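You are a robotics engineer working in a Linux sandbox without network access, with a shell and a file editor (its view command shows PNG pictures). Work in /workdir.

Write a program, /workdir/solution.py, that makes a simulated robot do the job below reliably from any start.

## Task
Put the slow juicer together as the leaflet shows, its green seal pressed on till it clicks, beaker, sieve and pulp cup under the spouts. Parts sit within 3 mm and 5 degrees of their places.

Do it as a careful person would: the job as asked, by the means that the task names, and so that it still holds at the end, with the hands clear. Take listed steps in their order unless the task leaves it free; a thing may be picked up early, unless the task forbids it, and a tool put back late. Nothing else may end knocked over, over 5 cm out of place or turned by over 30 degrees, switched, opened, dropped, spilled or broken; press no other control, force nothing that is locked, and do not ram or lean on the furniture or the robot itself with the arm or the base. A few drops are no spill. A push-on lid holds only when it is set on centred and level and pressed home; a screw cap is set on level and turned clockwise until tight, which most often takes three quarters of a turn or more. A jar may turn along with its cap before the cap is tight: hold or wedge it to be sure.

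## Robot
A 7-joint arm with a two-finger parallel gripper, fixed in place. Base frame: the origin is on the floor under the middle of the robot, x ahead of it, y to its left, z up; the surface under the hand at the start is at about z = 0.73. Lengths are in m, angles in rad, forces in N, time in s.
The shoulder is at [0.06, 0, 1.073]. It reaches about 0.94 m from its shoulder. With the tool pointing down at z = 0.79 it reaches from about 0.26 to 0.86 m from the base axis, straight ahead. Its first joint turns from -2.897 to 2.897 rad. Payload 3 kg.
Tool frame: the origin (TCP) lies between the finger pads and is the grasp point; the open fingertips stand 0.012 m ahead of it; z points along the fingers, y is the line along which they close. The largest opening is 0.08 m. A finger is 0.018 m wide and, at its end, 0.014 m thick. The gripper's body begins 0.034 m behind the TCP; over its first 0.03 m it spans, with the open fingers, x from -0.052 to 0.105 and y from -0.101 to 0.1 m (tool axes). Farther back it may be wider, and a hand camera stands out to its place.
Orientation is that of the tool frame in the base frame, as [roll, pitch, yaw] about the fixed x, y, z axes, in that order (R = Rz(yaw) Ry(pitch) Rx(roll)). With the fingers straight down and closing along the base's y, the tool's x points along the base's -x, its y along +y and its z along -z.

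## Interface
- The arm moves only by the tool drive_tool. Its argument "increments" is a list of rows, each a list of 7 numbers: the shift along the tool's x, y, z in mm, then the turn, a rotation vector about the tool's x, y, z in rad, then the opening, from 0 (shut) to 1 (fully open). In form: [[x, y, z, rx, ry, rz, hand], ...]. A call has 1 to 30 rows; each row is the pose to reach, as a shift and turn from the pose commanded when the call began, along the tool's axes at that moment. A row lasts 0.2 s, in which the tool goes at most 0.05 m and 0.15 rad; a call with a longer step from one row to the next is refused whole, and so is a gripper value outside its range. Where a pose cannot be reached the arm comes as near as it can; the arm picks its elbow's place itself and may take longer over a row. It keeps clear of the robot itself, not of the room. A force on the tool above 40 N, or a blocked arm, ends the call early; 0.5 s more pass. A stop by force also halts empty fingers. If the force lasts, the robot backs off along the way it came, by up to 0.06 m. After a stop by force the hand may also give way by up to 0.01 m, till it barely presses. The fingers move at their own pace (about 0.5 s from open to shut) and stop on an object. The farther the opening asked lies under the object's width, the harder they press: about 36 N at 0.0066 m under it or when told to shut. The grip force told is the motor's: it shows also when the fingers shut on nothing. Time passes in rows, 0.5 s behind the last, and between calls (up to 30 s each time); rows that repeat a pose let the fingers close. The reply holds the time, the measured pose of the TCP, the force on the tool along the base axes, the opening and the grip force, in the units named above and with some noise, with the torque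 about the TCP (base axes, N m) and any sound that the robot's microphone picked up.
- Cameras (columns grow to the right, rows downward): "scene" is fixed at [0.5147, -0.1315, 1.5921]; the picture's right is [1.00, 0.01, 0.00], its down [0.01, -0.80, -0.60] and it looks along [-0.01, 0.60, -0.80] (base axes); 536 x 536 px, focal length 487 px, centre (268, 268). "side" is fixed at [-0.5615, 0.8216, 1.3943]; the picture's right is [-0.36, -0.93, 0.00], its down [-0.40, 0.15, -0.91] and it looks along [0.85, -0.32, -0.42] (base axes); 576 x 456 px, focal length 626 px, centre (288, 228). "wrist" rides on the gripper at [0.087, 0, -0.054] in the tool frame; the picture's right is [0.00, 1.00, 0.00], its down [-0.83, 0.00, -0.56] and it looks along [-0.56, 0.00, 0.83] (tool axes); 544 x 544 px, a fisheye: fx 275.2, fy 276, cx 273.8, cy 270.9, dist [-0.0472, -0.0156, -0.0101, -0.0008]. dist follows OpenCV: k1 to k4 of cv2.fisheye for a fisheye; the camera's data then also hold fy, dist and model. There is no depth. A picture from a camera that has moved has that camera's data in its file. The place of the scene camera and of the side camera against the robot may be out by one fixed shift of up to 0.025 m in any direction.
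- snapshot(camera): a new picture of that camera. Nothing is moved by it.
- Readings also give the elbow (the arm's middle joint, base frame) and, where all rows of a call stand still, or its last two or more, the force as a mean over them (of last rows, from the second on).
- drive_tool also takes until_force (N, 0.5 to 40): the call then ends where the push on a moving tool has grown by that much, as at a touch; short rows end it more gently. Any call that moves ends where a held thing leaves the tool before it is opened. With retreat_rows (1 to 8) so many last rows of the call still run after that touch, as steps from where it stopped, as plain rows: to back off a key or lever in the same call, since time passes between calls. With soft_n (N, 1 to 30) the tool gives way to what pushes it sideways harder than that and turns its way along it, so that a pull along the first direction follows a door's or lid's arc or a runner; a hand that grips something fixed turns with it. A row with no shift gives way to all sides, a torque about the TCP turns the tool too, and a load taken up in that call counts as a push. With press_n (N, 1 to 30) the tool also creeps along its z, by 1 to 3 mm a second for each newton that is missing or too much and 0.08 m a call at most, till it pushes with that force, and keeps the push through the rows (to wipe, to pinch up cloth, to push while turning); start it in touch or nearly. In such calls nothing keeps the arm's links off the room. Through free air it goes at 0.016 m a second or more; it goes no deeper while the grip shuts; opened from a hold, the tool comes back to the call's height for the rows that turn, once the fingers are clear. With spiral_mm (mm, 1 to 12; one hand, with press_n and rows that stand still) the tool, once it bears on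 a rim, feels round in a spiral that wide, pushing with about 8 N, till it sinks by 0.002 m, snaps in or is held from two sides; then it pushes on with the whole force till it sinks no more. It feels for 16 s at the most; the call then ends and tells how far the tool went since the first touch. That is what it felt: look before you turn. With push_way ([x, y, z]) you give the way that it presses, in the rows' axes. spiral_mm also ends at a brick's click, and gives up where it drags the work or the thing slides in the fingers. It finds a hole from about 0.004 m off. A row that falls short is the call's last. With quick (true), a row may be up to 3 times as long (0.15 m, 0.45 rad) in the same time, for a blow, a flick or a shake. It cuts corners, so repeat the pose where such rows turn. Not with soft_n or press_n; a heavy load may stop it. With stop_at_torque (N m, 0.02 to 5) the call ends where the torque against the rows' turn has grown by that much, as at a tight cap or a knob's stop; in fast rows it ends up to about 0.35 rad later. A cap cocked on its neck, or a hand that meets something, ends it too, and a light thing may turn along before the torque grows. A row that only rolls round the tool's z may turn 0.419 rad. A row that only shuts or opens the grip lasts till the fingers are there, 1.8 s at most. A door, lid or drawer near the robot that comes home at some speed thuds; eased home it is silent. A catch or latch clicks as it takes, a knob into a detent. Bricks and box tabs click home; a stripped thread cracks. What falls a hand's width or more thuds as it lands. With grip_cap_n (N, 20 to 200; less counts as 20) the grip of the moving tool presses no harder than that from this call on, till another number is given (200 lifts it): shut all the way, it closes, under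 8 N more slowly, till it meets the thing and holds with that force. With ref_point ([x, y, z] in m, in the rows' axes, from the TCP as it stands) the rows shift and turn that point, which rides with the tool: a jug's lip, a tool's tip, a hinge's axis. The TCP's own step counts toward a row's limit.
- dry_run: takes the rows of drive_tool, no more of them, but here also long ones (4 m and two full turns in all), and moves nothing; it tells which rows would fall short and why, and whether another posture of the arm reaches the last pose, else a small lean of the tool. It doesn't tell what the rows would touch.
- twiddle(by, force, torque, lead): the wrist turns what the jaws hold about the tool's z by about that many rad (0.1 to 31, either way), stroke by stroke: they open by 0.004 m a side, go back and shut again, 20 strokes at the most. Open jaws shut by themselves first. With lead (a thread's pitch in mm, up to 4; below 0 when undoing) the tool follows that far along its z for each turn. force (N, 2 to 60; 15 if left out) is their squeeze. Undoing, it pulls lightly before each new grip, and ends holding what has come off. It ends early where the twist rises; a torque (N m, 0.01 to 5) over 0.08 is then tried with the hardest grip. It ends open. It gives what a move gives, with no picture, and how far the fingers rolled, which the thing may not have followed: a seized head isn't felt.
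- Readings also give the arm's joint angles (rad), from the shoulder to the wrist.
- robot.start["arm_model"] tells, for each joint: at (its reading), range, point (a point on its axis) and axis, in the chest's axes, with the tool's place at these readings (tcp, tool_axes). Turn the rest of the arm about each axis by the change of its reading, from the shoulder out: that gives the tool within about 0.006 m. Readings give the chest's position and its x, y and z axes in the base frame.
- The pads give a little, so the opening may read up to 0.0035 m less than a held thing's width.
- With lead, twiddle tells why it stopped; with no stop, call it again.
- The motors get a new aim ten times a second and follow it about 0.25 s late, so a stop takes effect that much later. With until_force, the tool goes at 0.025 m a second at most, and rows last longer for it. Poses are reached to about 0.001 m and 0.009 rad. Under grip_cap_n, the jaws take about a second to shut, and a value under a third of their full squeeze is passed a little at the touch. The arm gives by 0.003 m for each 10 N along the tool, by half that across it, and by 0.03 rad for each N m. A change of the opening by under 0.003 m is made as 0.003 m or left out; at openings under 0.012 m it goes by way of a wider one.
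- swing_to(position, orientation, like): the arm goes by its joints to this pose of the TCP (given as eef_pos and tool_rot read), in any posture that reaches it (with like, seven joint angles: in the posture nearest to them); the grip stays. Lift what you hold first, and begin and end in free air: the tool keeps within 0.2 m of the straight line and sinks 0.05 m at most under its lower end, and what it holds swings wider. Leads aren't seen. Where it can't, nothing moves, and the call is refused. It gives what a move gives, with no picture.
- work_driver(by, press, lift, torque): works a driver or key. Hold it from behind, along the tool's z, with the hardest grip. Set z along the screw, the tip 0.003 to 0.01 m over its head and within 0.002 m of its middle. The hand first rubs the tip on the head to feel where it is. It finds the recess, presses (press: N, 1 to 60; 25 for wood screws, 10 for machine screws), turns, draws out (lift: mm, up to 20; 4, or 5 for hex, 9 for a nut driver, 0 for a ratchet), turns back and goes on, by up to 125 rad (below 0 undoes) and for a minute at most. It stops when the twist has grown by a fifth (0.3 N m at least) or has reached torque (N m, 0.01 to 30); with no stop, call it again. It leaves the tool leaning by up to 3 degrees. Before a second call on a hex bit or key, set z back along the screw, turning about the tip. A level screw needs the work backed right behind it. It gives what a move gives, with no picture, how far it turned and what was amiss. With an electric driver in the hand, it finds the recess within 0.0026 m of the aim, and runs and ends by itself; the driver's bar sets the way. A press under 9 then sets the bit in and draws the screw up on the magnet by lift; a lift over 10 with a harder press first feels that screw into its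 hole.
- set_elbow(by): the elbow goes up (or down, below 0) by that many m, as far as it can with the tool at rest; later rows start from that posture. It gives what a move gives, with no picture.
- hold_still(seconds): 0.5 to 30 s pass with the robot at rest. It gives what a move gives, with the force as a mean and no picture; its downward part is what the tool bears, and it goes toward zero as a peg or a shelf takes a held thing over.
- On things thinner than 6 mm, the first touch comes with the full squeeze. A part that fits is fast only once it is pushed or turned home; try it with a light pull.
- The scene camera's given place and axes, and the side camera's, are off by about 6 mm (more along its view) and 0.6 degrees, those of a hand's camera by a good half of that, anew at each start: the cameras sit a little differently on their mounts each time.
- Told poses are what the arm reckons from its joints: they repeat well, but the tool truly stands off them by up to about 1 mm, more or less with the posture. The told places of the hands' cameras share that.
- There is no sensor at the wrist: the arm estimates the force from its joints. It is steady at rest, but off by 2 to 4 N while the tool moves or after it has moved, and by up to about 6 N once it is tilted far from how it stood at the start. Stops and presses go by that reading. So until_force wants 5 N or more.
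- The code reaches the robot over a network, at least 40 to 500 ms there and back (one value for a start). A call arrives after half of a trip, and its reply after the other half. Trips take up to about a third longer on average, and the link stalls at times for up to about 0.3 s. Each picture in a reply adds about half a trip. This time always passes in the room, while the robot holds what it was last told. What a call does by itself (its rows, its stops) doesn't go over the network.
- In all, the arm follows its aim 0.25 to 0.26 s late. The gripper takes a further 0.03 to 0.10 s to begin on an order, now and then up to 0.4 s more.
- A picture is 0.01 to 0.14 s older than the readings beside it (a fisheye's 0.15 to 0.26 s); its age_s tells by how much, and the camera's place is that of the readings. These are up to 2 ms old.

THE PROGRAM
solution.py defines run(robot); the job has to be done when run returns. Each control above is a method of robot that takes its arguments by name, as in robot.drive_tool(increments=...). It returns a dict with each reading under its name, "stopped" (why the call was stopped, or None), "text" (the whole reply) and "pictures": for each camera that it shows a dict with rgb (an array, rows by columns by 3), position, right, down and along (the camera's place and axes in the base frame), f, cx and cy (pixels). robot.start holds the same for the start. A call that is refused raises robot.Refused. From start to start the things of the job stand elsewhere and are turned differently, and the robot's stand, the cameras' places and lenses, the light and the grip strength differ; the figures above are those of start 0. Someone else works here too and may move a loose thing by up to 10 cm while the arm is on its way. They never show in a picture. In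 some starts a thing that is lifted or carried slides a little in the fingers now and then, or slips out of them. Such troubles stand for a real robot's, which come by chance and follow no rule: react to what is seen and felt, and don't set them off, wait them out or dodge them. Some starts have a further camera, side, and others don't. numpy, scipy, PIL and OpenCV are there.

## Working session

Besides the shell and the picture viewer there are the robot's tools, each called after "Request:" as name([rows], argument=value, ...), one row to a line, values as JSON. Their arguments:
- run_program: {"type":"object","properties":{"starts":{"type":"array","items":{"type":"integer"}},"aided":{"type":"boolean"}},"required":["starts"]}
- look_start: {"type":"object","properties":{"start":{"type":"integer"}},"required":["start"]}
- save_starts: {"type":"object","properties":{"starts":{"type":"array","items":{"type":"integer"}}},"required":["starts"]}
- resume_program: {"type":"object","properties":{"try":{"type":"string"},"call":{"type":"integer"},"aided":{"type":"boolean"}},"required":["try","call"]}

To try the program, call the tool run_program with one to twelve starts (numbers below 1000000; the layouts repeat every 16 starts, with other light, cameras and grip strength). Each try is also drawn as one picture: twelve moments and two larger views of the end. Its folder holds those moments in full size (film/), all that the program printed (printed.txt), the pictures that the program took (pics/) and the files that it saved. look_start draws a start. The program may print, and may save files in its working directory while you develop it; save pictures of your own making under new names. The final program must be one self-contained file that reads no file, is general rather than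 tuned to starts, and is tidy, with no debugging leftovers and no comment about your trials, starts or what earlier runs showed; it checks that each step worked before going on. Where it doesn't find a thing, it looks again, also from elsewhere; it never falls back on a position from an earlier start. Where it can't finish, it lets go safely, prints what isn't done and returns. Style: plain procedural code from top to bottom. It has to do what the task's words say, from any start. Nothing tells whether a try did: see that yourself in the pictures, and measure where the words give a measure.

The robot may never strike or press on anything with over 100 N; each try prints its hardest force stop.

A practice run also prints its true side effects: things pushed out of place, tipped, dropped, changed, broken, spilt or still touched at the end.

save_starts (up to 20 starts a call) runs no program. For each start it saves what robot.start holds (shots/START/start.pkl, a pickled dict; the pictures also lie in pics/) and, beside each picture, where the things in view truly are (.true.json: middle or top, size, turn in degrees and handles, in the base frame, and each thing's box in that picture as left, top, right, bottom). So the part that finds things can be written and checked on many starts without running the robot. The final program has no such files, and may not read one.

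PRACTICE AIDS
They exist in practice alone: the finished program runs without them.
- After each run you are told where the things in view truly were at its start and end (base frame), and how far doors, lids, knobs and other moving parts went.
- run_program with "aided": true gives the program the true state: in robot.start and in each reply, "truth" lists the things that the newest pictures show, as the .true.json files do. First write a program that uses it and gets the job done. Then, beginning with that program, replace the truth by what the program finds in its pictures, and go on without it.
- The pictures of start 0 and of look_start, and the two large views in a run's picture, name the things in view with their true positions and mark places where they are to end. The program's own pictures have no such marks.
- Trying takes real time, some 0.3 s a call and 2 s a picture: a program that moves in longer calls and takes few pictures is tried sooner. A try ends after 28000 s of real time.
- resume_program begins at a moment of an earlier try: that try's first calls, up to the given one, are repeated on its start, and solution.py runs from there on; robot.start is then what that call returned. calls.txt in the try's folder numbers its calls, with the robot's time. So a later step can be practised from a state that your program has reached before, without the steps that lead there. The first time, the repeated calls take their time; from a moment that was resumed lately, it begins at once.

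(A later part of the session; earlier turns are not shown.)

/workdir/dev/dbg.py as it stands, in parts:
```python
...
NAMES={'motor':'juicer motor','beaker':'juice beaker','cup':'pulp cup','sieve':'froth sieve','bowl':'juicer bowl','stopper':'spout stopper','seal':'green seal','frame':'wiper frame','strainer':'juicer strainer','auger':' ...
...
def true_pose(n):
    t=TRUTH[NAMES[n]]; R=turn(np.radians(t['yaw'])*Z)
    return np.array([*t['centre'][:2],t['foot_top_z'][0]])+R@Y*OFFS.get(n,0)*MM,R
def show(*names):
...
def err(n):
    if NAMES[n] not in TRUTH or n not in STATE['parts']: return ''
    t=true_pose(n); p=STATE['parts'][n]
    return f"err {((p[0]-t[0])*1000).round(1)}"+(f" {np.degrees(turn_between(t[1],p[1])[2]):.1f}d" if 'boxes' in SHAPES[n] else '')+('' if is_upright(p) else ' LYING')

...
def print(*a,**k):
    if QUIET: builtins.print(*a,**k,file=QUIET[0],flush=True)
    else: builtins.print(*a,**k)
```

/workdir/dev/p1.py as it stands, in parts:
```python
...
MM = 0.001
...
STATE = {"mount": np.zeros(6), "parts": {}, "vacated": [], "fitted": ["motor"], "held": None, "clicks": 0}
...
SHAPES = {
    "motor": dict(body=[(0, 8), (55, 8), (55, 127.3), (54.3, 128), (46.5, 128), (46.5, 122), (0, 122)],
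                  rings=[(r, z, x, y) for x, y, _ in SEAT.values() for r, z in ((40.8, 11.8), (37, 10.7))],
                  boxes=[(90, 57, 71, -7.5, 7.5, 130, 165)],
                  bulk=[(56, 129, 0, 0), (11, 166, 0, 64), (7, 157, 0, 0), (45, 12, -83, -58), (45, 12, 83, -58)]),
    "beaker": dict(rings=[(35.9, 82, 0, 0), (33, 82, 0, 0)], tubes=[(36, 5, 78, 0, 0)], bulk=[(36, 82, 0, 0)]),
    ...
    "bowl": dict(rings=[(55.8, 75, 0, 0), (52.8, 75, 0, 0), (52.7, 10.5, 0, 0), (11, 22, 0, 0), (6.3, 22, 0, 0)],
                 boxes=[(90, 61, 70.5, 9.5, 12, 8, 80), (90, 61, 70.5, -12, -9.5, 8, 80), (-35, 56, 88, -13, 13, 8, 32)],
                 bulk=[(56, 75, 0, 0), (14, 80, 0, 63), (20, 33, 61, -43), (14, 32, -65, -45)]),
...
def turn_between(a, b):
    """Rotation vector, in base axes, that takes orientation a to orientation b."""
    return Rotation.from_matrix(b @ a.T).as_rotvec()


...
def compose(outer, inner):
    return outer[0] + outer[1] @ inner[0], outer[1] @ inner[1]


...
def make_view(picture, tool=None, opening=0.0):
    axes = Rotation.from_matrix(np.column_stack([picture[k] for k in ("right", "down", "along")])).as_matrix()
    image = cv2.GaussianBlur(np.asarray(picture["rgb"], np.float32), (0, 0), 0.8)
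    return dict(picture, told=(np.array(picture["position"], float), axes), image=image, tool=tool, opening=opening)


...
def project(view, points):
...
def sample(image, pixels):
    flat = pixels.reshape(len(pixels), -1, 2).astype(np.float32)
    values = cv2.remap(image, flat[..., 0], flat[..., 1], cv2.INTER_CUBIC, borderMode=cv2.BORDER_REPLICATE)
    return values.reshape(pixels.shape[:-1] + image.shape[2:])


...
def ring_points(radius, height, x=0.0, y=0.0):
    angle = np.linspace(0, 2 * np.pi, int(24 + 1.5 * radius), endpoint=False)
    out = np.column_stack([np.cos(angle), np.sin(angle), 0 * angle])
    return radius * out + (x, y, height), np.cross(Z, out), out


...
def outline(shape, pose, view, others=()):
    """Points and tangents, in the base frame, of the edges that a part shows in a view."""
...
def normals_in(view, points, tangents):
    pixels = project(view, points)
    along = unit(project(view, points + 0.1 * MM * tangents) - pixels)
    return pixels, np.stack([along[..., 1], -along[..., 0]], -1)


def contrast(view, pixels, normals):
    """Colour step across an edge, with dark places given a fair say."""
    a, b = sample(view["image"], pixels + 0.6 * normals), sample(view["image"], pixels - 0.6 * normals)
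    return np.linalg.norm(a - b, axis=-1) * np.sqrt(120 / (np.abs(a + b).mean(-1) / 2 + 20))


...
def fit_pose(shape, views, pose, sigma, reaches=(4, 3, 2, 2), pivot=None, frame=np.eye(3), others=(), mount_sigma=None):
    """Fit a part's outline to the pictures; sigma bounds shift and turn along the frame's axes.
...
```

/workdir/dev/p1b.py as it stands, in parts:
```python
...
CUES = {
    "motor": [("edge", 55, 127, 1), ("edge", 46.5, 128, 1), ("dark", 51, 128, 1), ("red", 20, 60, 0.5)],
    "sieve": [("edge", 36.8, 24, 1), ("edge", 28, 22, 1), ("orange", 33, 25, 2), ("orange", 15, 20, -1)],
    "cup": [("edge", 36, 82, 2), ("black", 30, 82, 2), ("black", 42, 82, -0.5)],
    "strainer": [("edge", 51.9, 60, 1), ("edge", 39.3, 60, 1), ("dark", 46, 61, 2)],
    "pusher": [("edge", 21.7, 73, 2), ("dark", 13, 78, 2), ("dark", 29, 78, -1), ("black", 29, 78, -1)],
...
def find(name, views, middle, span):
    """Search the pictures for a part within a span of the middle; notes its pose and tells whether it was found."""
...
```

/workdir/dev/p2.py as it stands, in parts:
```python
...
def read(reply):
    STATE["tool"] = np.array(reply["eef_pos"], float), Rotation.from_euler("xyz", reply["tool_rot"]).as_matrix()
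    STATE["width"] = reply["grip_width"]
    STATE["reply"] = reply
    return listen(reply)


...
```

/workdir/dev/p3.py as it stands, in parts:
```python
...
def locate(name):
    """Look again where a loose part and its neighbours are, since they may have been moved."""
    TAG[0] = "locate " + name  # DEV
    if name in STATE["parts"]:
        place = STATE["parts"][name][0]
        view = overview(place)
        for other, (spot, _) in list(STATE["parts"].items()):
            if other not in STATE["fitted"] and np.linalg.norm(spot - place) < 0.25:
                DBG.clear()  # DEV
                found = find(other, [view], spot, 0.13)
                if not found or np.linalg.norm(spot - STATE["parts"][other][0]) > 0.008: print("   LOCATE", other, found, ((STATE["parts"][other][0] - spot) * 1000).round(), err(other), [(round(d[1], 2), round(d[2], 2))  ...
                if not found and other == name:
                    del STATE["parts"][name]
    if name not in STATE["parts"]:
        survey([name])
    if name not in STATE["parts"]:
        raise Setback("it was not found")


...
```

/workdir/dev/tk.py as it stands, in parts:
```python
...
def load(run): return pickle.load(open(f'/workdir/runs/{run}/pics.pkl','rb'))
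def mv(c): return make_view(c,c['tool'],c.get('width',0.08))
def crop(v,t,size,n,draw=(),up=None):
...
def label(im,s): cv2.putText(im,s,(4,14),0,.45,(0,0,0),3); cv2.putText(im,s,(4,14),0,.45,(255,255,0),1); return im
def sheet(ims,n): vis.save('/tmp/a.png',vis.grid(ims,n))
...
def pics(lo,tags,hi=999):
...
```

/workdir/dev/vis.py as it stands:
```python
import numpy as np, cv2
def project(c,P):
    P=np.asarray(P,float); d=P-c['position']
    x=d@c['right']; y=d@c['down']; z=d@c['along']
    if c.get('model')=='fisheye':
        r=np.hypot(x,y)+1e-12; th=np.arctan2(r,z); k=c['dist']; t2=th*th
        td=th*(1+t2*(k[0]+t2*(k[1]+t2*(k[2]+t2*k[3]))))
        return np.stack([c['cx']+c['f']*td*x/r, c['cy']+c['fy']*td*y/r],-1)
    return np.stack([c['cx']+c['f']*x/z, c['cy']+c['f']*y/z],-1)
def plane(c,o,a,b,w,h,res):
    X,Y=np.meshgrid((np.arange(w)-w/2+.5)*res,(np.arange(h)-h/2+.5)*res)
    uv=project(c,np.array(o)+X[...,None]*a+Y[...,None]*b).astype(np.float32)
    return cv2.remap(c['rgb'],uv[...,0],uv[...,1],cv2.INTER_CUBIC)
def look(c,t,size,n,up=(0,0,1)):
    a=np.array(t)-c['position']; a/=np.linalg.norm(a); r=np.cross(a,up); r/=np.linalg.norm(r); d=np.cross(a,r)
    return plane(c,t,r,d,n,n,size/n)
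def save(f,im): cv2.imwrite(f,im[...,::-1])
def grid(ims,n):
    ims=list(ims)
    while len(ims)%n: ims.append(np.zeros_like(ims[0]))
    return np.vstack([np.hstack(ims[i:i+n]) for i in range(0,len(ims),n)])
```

View /tmp/a.png

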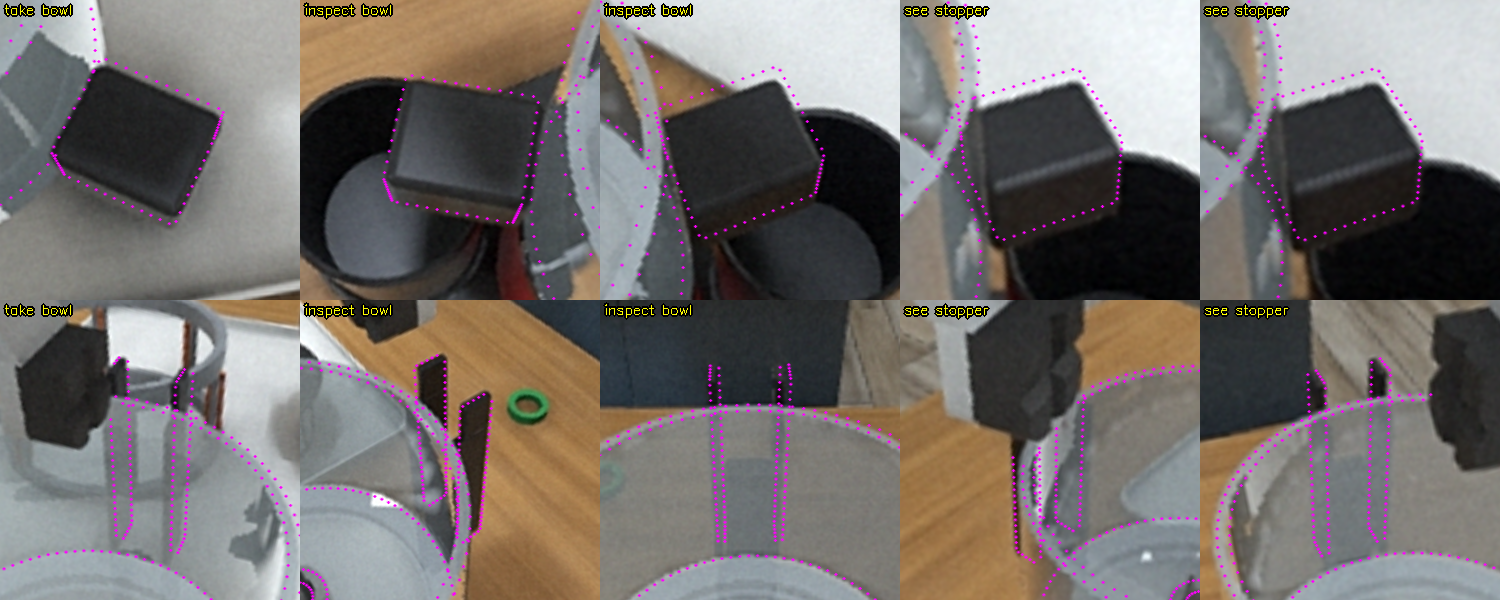

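```bash
cd /workdir; cat > /tmp/t17.py <<'E'
exec(open('/workdir/dev/tk.py').read())
from scipy.optimize import minimize
D=[]; R=dict(rings=SHAPES['bowl']['rings'])
for r,c in pics(43,['inspect bowl','see stopper','take bowl','put bowl','see seal'],48):
    if 'juicer bowl' not in TRUTH or TRUTH['juicer bowl']['tilt']>0: continue
    v=mv(c); tp=true_pose('bowl')
    if c['name']=='see stopper' and sum(d[3]==r+c['name'] for d in D)>=2: continue
    if tp[0][2]>1: continue
    p,s=fit_pose(R,[v],tp,(.0015,.0015,.0005,0,0,0),(4,3,2,2))
    D.append((v,p,c['mount'],r+c['name']))
print(len(D))
def score(boxes):
    t=[]
    for v,p,m,_ in D:
        STATE['mount']=m; P,T=outline(dict(boxes=boxes),p,v)
        if len(P)>5:
            px,n=normals_in(v,P,T); t.append(np.minimum(contrast(v,px[None],n[None])[0],40).mean())
    return np.mean(t)
def spout(x): return [(x[0],x[1],x[2],-x[3],x[3],x[4],x[5])]
def fork(x): return [(90,x[0],x[1],x[2],x[3],x[4],x[5]),(90,x[0],x[1],-x[3],-x[2],x[4],x[5])]
for f,x in ((spout,[-35,56,87,12.5,6,29]),(fork,[57,70.5,9.5,12,4,80])):
    x=np.array(x,float); best=score(f(x)); print(best)
    for step in (2,1,.5,.5,.25):
        for i in range(6):
            for sg in (1,-1):
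                while True:
                    y=x.copy(); y[i]+=sg*step*(.5 if f is spout and i==0 else 1); s=score(f(y))
                    if s>best+1e-3 and abs(y[i])<120: x,best=y,s
                    else: break
    print(x,best)
print(score(SHAPES['bowl']['boxes'][2:]),score(SHAPES['bowl']['boxes'][:2]))
E
time python3 /tmp/t17.py
```

```text
40
19.900455
[-35.    55.5   89.25  12.75   4.    29.5 ] 27.955978
11.476962
[57.5  69.75  8.5  11.75  8.25 79.5 ] 12.763655
19.776989 11.254725
real	0m4.991s
user	0m4.823s
sys	0m0.328s
```

```bash
cd /workdir; sed -i 's/boxes=\[(90, 61, 70.5, 9.5, 12, 8, 80), (90, 61, 70.5, -12, -9.5, 8, 80), (-35, 56, 88, -13, 13, 8, 32)\]/boxes=[(90, 57, 70, 8.6, 11.8, 8, 79.5), (90, 57, 70, -11.8, -8.6, 8, 79.5), (-35, 55.5, 89.2, -12.7, 12.7, 4, 29.5)]/' dev/p1.py; cat > /tmp/t18.py <<'E'
exec(open('/workdir/dev/tk.py').read())
for r,c in pics(43,['take bowl','locate bowl','put bowl']):
    if 'juicer bowl' not in TRUTH: continue
    v=mv(c)
    if c['name']=='put bowl':
        p,s=fit_pose(SHAPES['bowl'],[v],compose(c['tool'],c['grip']),(.002,.0005,.002,.02,.06,.04),(6,4,3,2,2),*c['tool'])
        STATE['parts']['bowl']=p; print(r,'put',err('bowl'),round(s,2))
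    elif 'bowl' in c['parts']:
        ok=find('bowl',[v],c['parts']['bowl'][0],.03 if 'take' in c['name'] else .13); print(r,c['name'][:4],ok,err('bowl'),[(round(d[1],2),round(d[2],2)) for d in DBG])
E
python3 /tmp/t18.py; cat > /tmp/t16.py <<'E'
exec(open('/workdir/dev/tk.py').read())
ims=[]; cnt={}
for r,c in pics(48,['survey'],48):
    cnt[r]=cnt.get(r,0)+1
    if r[-2:] in('40','43') and cnt[r]<=3: ims.append(label(np.ascontiguousarray(c['rgb'][20:520,20:520]).copy(),r))
sheet(ims,3)
E
python3 /tmp/t16.py
```

```text
043_13 loca True err [-0.5 -1.3 -0. ] 0.7d [(0.58, 0.56)]
043_13 take True err [-0.8 -2.  -0.2] 0.4d [(0.56, 0.6)]
043_13 put err [-0.5 -1.2  0.7] 0.6d 0.53
048_32 loca True err [-0.6  1.3 -0. ] 0.3d [(0.72, 0.63)]
048_32 take True err [-0.8  0.3  0. ] 0.2d [(0.58, 0.64)]
048_32 put err [-0.7  0.7  0.7] 2.9d 0.55
048_32 loca True err [ 0.2  1.3 -0. ] 0.2d [(0.65, 0.64)]
048_32 take True err [-0.5  0.1  0.1] 0.1d [(0.6, 0.62)]
048_32 put err [-2.9 -2.5  2.3] 13.1d 0.32
048_32 loca True err [0.4 1.7 0. ] 0.4d [(0.65, 0.62)]
048_32 take True err [-0.3  0.7  0.1] 0.1d [(0.6, 0.6)]
048_32 put err [-0.5  0.4  0.9] 0.4d 0.57
048_37 loca True err [0.1 0.2 0.1] 0.4d [(0.59, 0.53)]
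048_37 take True err [-0.6 -0.3  0. ] 0.2d [(0.56, 0.59)]
048_37 put err [-1.6 -0.6  0.6] 0.3d 0.52
048_37 loca True err [-0.3  0.8  0. ] 0.1d [(0.62, 0.54)]
048_37 take True err [-0.8 -0.1  0.1] -0.2d [(0.58, 0.59)]
048_37 put err [-0.5 -1.2  0.7] -0.1d 0.5
048_37 loca True err [0.  0.8 0. ] 0.8d [(0.62, 0.51)]
048_37 take True err [-0.6  0.   0.3] 0.5d [(0.57, 0.6)]
048_37 put err [-0.2  0.   0.2] -0.2d 0.52
048_43 loca True err [-0.7  0.1 -0. ] 0.4d [(0.64, 0.41)]
048_43 take True err [-1.2 -0.5  0.5] 0.0d [(0.56, 0.5)]
048_43 put err [-0.8 -0.3  0.7] 3.0d 0.44
048_43 loca True err [-0.7  0.6 -0. ] 0.0d [(0.58, 0.35)]
048_43 take True err [-1.2  0.1  0.2] -0.4d [(0.56, 0.48)]
048_43 put err [-0.8 -0.5  0.8] 4.0d 0.42
048_43 loca True err [-0.6  1.3  0. ] 0.6d [(0.62, 0.37)]
048_43 take True err [-1.   0.4  0.2] 0.4d [(0.53, 0.45)]
048_43 loca True err [ 0.1  0.6 -0. ] 0.6d [(0.68, 0.43)]
048_43 take True err [-0.8 -0.3  0.1] 0.5d [(0.56, 0.5)]
048_43 put err [-0.8 -0.7  1.1] 3.1d 0.43
048_43 loca True err [-0.7  1.1  0. ] 0.3d [(0.62, 0.41)]
048_43 take True err [-1.4  0.7  0.2] 0.1d [(0.57, 0.49)]
048_43 put err [-1.4 -0.3  0.6] -0.4d 0.49
```

View /tmp/a.png

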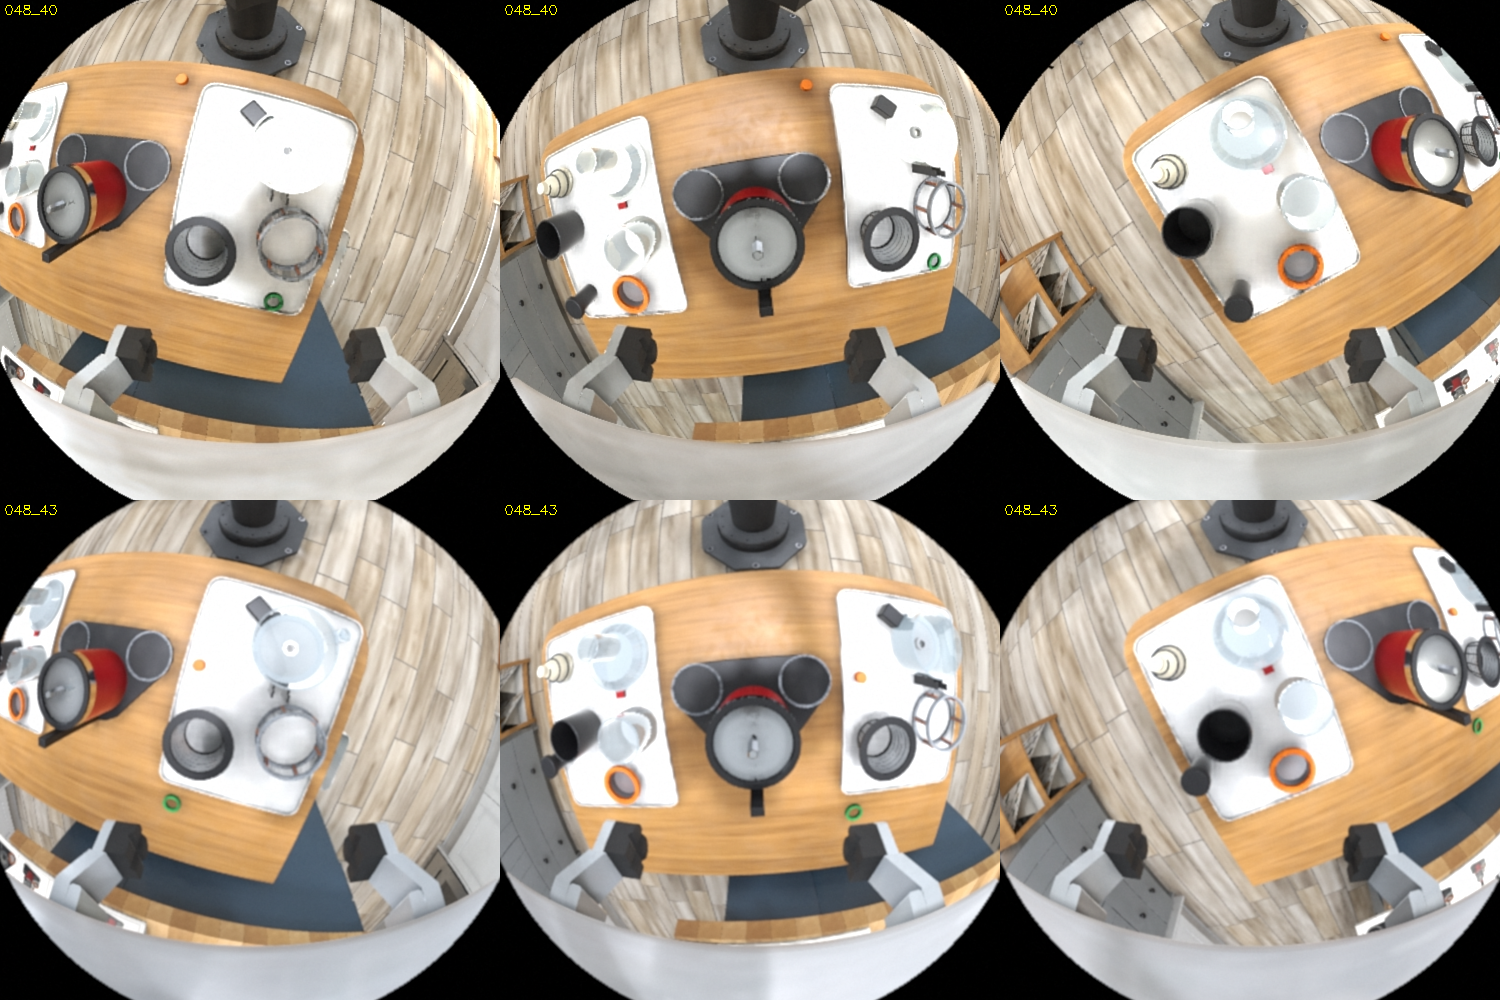

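Request:
save_starts(starts=[100,101,102,103,104,105,106,107,108,109,110,111,112,113,114,115,116,117,118,119])

```text
shots/100: start.pkl, pics/000_scene.true.json, pics/000_wrist.true.json, pics/000_side.true.json
shots/101: start.pkl, pics/000_scene.true.json, pics/000_wrist.true.json, pics/000_side.true.json
shots/102: start.pkl, pics/000_scene.true.json, pics/000_wrist.true.json, pics/000_side.true.json
shots/103: start.pkl, pics/000_scene.true.json, pics/000_wrist.true.json, pics/000_side.true.json
shots/104: start.pkl, pics/000_scene.true.json, pics/000_wrist.true.json, pics/000_side.true.json
shots/105: start.pkl, pics/000_scene.true.json, pics/000_wrist.true.json, pics/000_side.true.json
shots/106: start.pkl, pics/000_scene.true.json, pics/000_wrist.true.json, pics/000_side.true.json
shots/107: start.pkl, pics/000_scene.true.json, pics/000_wrist.true.json, pics/000_side.true.json
shots/108: start.pkl, pics/000_scene.true.json, pics/000_wrist.true.json, pics/000_side.true.json
shots/109: start.pkl, pics/000_scene.true.json, pics/000_wrist.true.json, pics/000_side.true.json
shots/110: start.pkl, pics/000_scene.true.json, pics/000_wrist.true.json, pics/000_side.true.json
shots/111: start.pkl, pics/000_scene.true.json, pics/000_wrist.true.json, pics/000_side.true.json
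shots/112: start.pkl, pics/000_scene.true.json, pics/000_wrist.true.json, pics/000_side.true.json
shots/113: start.pkl, pics/000_scene.true.json, pics/000_wrist.true.json, pics/000_side.true.json
shots/114: start.pkl, pics/000_scene.true.json, pics/000_wrist.true.json, pics/000_side.true.json
shots/115: start.pkl, pics/000_scene.true.json, pics/000_wrist.true.json, pics/000_side.true.json
shots/116: start.pkl, pics/000_scene.true.json, pics/000_wrist.true.json, pics/000_side.true.json
shots/117: start.pkl, pics/000_scene.true.json, pics/000_wrist.true.json, pics/000_side.true.json
shots/118: start.pkl, pics/000_scene.true.json, pics/000_wrist.true.json, pics/000_side.true.json
shots/119: start.pkl, pics/000_scene.true.json, pics/000_wrist.true.json, pics/000_side.true.json
```

Request:
save_starts(starts=[120,121,122,123,124,125,126,127,128,129,130,131,132,133,134,135,136,137,138,139])

```text
shots/120: start.pkl, pics/000_scene.true.json, pics/000_wrist.true.json, pics/000_side.true.json
shots/121: start.pkl, pics/000_scene.true.json, pics/000_wrist.true.json, pics/000_side.true.json
shots/122: start.pkl, pics/000_scene.true.json, pics/000_wrist.true.json, pics/000_side.true.json
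shots/123: start.pkl, pics/000_scene.true.json, pics/000_wrist.true.json, pics/000_side.true.json
shots/124: start.pkl, pics/000_scene.true.json, pics/000_wrist.true.json, pics/000_side.true.json
shots/125: start.pkl, pics/000_scene.true.json, pics/000_wrist.true.json, pics/000_side.true.json
shots/126: start.pkl, pics/000_scene.true.json, pics/000_wrist.true.json, pics/000_side.true.json
shots/127: start.pkl, pics/000_scene.true.json, pics/000_wrist.true.json, pics/000_side.true.json
shots/128: start.pkl, pics/000_scene.true.json, pics/000_wrist.true.json, pics/000_side.true.json
shots/129: start.pkl, pics/000_scene.true.json, pics/000_wrist.true.json, pics/000_side.true.json
shots/130: start.pkl, pics/000_scene.true.json, pics/000_wrist.true.json, pics/000_side.true.json
shots/131: start.pkl, pics/000_scene.true.json, pics/000_wrist.true.json, pics/000_side.true.json
shots/132: start.pkl, pics/000_scene.true.json, pics/000_wrist.true.json, pics/000_side.true.json
shots/133: start.pkl, pics/000_scene.true.json, pics/000_wrist.true.json, pics/000_side.true.json
shots/134: start.pkl, pics/000_scene.true.json, pics/000_wrist.true.json, pics/000_side.true.json
shots/135: start.pkl, pics/000_scene.true.json, pics/000_wrist.true.json, pics/000_side.true.json
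shots/136: start.pkl, pics/000_scene.true.json, pics/000_wrist.true.json, pics/000_side.true.json
shots/137: start.pkl, pics/000_scene.true.json, pics/000_wrist.true.json, pics/000_side.true.json
shots/138: start.pkl, pics/000_scene.true.json, pics/000_wrist.true.json, pics/000_side.true.json
shots/139: start.pkl, pics/000_scene.true.json, pics/000_wrist.true.json, pics/000_side.true.json
```

Request:
save_starts(starts=[140,141,142,143,144,145,146,147,148,149,150,151,152,153,154,155,156,157,158,159])

```text
shots/140: start.pkl, pics/000_scene.true.json, pics/000_wrist.true.json, pics/000_side.true.json
shots/141: start.pkl, pics/000_scene.true.json, pics/000_wrist.true.json, pics/000_side.true.json
shots/142: start.pkl, pics/000_scene.true.json, pics/000_wrist.true.json, pics/000_side.true.json
shots/143: start.pkl, pics/000_scene.true.json, pics/000_wrist.true.json, pics/000_side.true.json
shots/144: start.pkl, pics/000_scene.true.json, pics/000_wrist.true.json, pics/000_side.true.json
shots/145: start.pkl, pics/000_scene.true.json, pics/000_wrist.true.json, pics/000_side.true.json
shots/146: start.pkl, pics/000_scene.true.json, pics/000_wrist.true.json, pics/000_side.true.json
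shots/147: start.pkl, pics/000_scene.true.json, pics/000_wrist.true.json, pics/000_side.true.json
shots/148: start.pkl, pics/000_scene.true.json, pics/000_wrist.true.json, pics/000_side.true.json
shots/149: start.pkl, pics/000_scene.true.json, pics/000_wrist.true.json, pics/000_side.true.json
shots/150: start.pkl, pics/000_scene.true.json, pics/000_wrist.true.json, pics/000_side.true.json
shots/151: start.pkl, pics/000_scene.true.json, pics/000_wrist.true.json, pics/000_side.true.json
shots/152: start.pkl, pics/000_scene.true.json, pics/000_wrist.true.json, pics/000_side.true.json
shots/153: start.pkl, pics/000_scene.true.json, pics/000_wrist.true.json, pics/000_side.true.json
shots/154: start.pkl, pics/000_scene.true.json, pics/000_wrist.true.json, pics/000_side.true.json
shots/155: start.pkl, pics/000_scene.true.json, pics/000_wrist.true.json, pics/000_side.true.json
shots/156: start.pkl, pics/000_scene.true.json, pics/000_wrist.true.json, pics/000_side.true.json
shots/157: start.pkl, pics/000_scene.true.json, pics/000_wrist.true.json, pics/000_side.true.json
shots/158: start.pkl, pics/000_scene.true.json, pics/000_wrist.true.json, pics/000_side.true.json
shots/159: start.pkl, pics/000_scene.true.json, pics/000_wrist.true.json, pics/000_side.true.json
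```

```bash
cd /workdir; cat >> dev/tk.py <<'E'
import json
def shot(s,cam='wrist'):
    d=pickle.load(open(f'/workdir/shots/{s}/start.pkl','rb')); TRUTH.clear()
    for cm in ('wrist','side','scene'):
        for t in json.load(open(f'/workdir/shots/{s}/pics/000_{cm}.true.json'))['things']: TRUTH[t['name']]=t
    STATE['mount']=np.zeros(6); tool=np.array(d['eef_pos']),Rotation.from_euler('xyz',d['tool_rot']).as_matrix()
    return make_view(d['pictures'][cam],tool if cam=='wrist' else None,.08)
SHOTS=list(range(16))+list(range(100,160))
E
cat > /tmp/t19.py <<'E'
exec(open('/workdir/dev/tk.py').read())
L=[]
for s in SHOTS:
    v=shot(s); tp=true_pose('bowl'); P=tp[0]+ring_points(35,10)[0]*MM
    val=sample(v['image'],project(v,P)[None])[0]
    L.append((float(np.median(val.min(-1))),s,label(crop(v,tp[0]+.03*Z+tp[1]@np.array([.04,.03,0]),.32,150),f"{s}")))
L.sort(key=lambda x:x[0]); print([(s,round(a)) for a,s,_ in L])
sheet([i for _,_,i in L[:10]+L[33:43]+L[-30:]],10)
E
python3 /tmp/t19.py
```

```text
[(7, 0), (140, 0), (136, 0), (117, 0), (5, 0), (112, 0), (107, 0), (130, 0), (111, 0), (114, 0), (127, 0), (128, 0), (152, 0), (118, 0), (11, 0), (124, 0), (143, 1), (116, 1), (133, 1), (149, 1), (138, 5), (153, 52), (102, 109), (14, 110), (15, 139), (158, 140), (103, 141), (105, 146), (109, 150), (108, 152), (10, 153), (120, 153), (141, 153), (121, 153), (2, 154), (150, 154), (155, 155), (12, 156), (154, 156), (126, 159), (113, 163), (6, 164), (119, 165), (0, 165), (100, 167), (129, 168), (122, 169), (157, 169), (148, 171), (144, 172), (146, 175), (4, 175), (13, 177), (139, 177), (145, 181), (135, 182), (106, 182), (132, 182), (151, 183), (110, 183), (156, 183), (9, 184), (123, 185), (137, 190), (8, 192), (3, 192), (159, 195), (125, 196), (134, 198), (115, 202), (131, 203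), (1, 212), (147, 212), (104, 213), (101, 221), (142, 226)]
```

View /tmp/a.png

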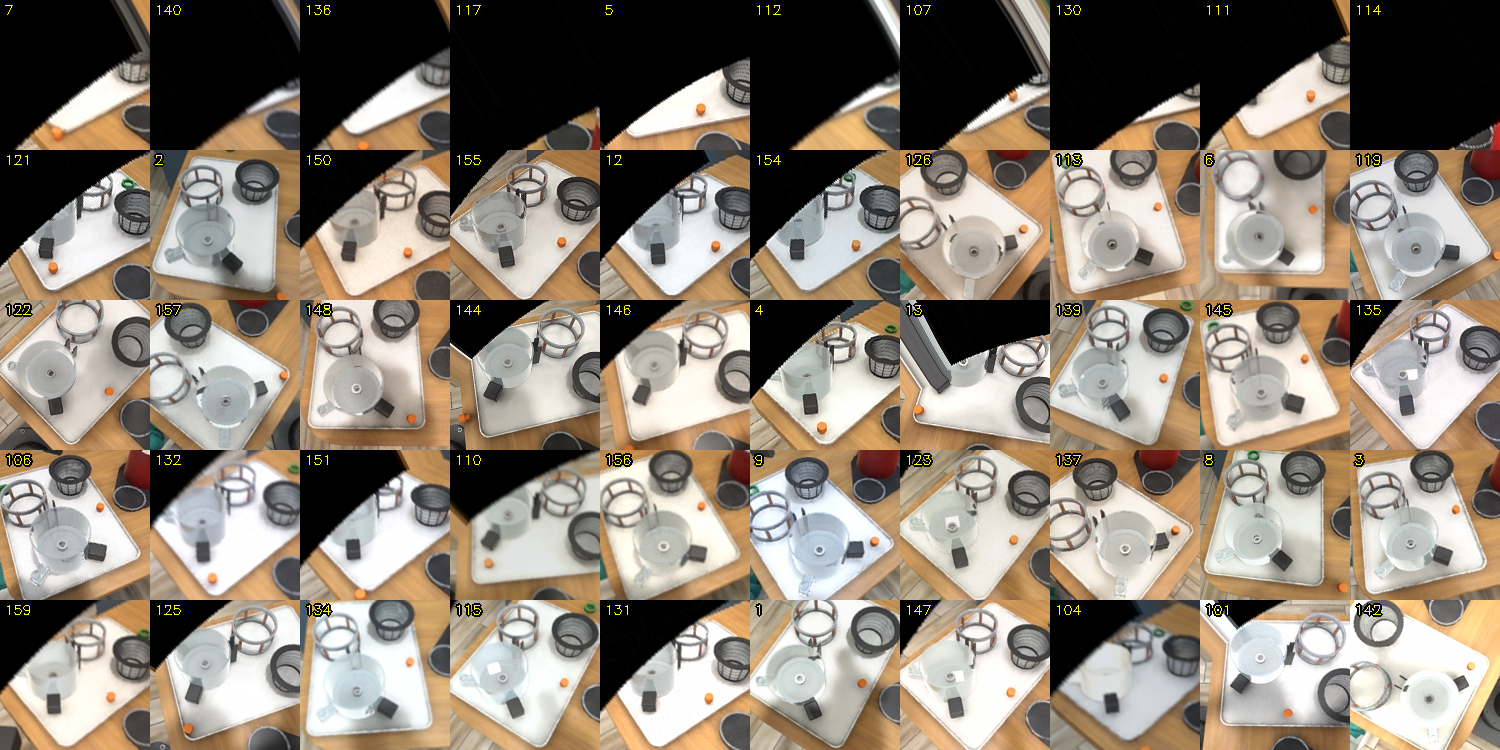

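```bash
cd /workdir; cat > /tmp/t20.py <<'E'
exec(open('/workdir/dev/tk.py').read())
# true vs false merits over survey sets, locate and take views
def evalone(n,vs,mid,span):
    DBG.clear(); tp=true_pose(n); keepp=STATE['parts'].get(n); ok=find(n,vs,mid,span)
    tr=[d for d in DBG if np.linalg.norm((d[3]-tp[0])[:2])<.02]; fa=[d for d in DBG if np.linalg.norm((d[3]-tp[0])[:2])>=.03]
    e=np.linalg.norm((STATE['parts'][n][0]-tp[0])[:2])*1000 if ok else -1
    if ok and n in('bowl','lid') and abs(np.degrees(turn_between(tp[1],STATE['parts'][n][1])[2]))>3: e+=100
    STATE['parts'][n]=tp
    return max([(d[1]+d[2],d[1],d[2]) for d in tr],default=(0,0,0)),max([d[1]+d[2] for d in fa],default=0),e
names=sys.argv[2:]; lo=int(sys.argv[1]); res={n:[] for n in names}; sets={}
def others(n):
    STATE['parts']={k:true_pose(k) for k in list(CUES)[:list(CUES).index(n)] if NAMES[k] in TRUTH}
for r,c in pics(lo,['survey','locate','take']):
    if c['name']=='survey':
        sets.setdefault(r,[]).append(c)
        if len(sets[r])==3:
            for q in sets[r]:
                for t in q['truth'] or []: TRUTH[t['name']]=t
            vs=[mv(q) for q in sets[r]]
            for n in names:
                if NAMES[n] in TRUTH: others(n); res[n].append((r[4:]+'S',*evalone(n,vs,c['parts']['motor'][0],.6)))
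        continue
    t=c['name'].split()[1]; v=None
    for n in names:
        if NAMES[n] not in TRUTH or TRUTH[NAMES[n]]['foot_top_z'][0]>.7365 or t not in c['parts']: continue
        p=true_pose(n)[0]
        if n==t or (c['name'][0]=='l' and np.linalg.norm(p-c['parts'][t][0])<.25):
            if (r,c['name'],n) in sets: continue
            sets[r,c['name'],n]=1; v=v or mv(c); STATE['parts']=dict(c['parts'])
            res[n].append((r[4:]+(c['name'][0].upper() if n==t else 'n'),*evalone(n,[v],p,.03 if c['name'][0]=='t' else .13)))
for n,o in res.items():
    o.sort(key=lambda x:x[1][0]); own=[x for x in o if x[0][-1]!='n']; nb=[x for x in o if x[0][-1]=='n']
    print(n,len(own),'low:',' '.join(f"{a}:{t[1]:.2f}+{t[2]:.2f}({e:.0f})" for a,t,f,e in own[:7]),'| med',round(own[len(own)//2][1][0],2))
    print('    neighbours',len(nb),' '.join(f"{a}:{t[1]:.2f}+{t[2]:.2f}({e:.0f})" for a,t,f,e in nb[:5]))
    print('    false:',' '.join(f"{a}:{f:.2f}" for a,t,f,e in sorted(o,key=lambda x:-x[2])[:5]),' wrong:',[(a,round(e)) for a,t,f,e in o if e>7])
E
time python3 /tmp/t20.py 41 bowl lid beaker stopper; cat > /tmp/t16.py <<'E'
exec(open('/workdir/dev/tk.py').read())
ims=[]; cnt={}
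for r,c in pics(48,['survey','locate beaker'],48):
    cnt[r,c['name']]=cnt.get((r,c['name']),0)+1
    if r[-2:] in('40','43') and cnt[r,c['name']]<=7:
        v=mv(c)
        for n in (['bowl'] if r[-2:]=='40' else ['stopper']) if c['name']=='survey' else ['lid']:
            if NAMES[n] in TRUTH: ims.append(label(crop(v,true_pose(n)[0]+.02*Z,.22 if n!='stopper' else .08,200),r+n))
sheet(ims,8)
E
python3 /tmp/t16.py
```

```text
bowl 22 low: 40S:0.00+0.00(-1) 43S:0.60+0.45(1) 43L:0.65+0.41(1) 43T:0.57+0.50(1) 16S:0.66+0.42(3) 37L:0.60+0.53(0) 13L:0.59+0.56(1) | med 1.18
    neighbours 0 
    false: 40S:0.00 43S:0.00 43L:0.00 43T:0.00 16S:0.00  wrong: []
lid 16 low: 43S:0.59+0.34(1) 40S:0.56+0.39(2) 16S:0.60+0.40(3) 13L:0.62+0.45(0) 19S:0.67+0.41(3) 20S:0.69+0.48(3) 23S:0.68+0.54(1) | med 1.25
    neighbours 17 40n:0.00+0.00(-1) 43n:0.48+0.22(-1) 43n:0.49+0.25(-1) 43n:0.63+0.32(1) 37n:0.57+0.56(1)
    false: 37S:0.89 13S:0.86 20S:0.85 27S:0.85 13S:0.84  wrong: []
beaker 26 low: 43S:0.66+0.37(0) 43L:0.72+0.34(1) 19S:0.64+0.42(4) 40S:0.66+0.42(1) 16S:0.68+0.47(2) 13L:0.70+0.48(1) 40L:0.64+0.56(2) | med 1.25
    neighbours 0 
    false: 16S:0.83 13S:0.80 20S:0.79 13S:0.79 32S:0.75  wrong: []
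stopper 22 low: 43S:0.00+0.00(-1) 32T:0.52+0.52(19) 19S:0.67+0.59(2) 40S:0.56+0.74(3) 16S:0.72+0.60(9) 24S:0.78+0.61(2) 23S:0.84+0.70(1) | med 1.73
    neighbours 4 43n:0.00+0.00(-1) 32n:0.88+0.81(12) 13n:0.87+0.95(0) 37n:0.94+0.98(1)
    false: 37n:1.23 37L:1.20 32S:0.87 43S:0.00 43n:0.00  wrong: [('32T', 19), ('16S', 9), ('32L', 11), ('32S', 12), ('32n', 12)]
real	2m46.270s
user	2m45.930s
sys	0m2.793s
```

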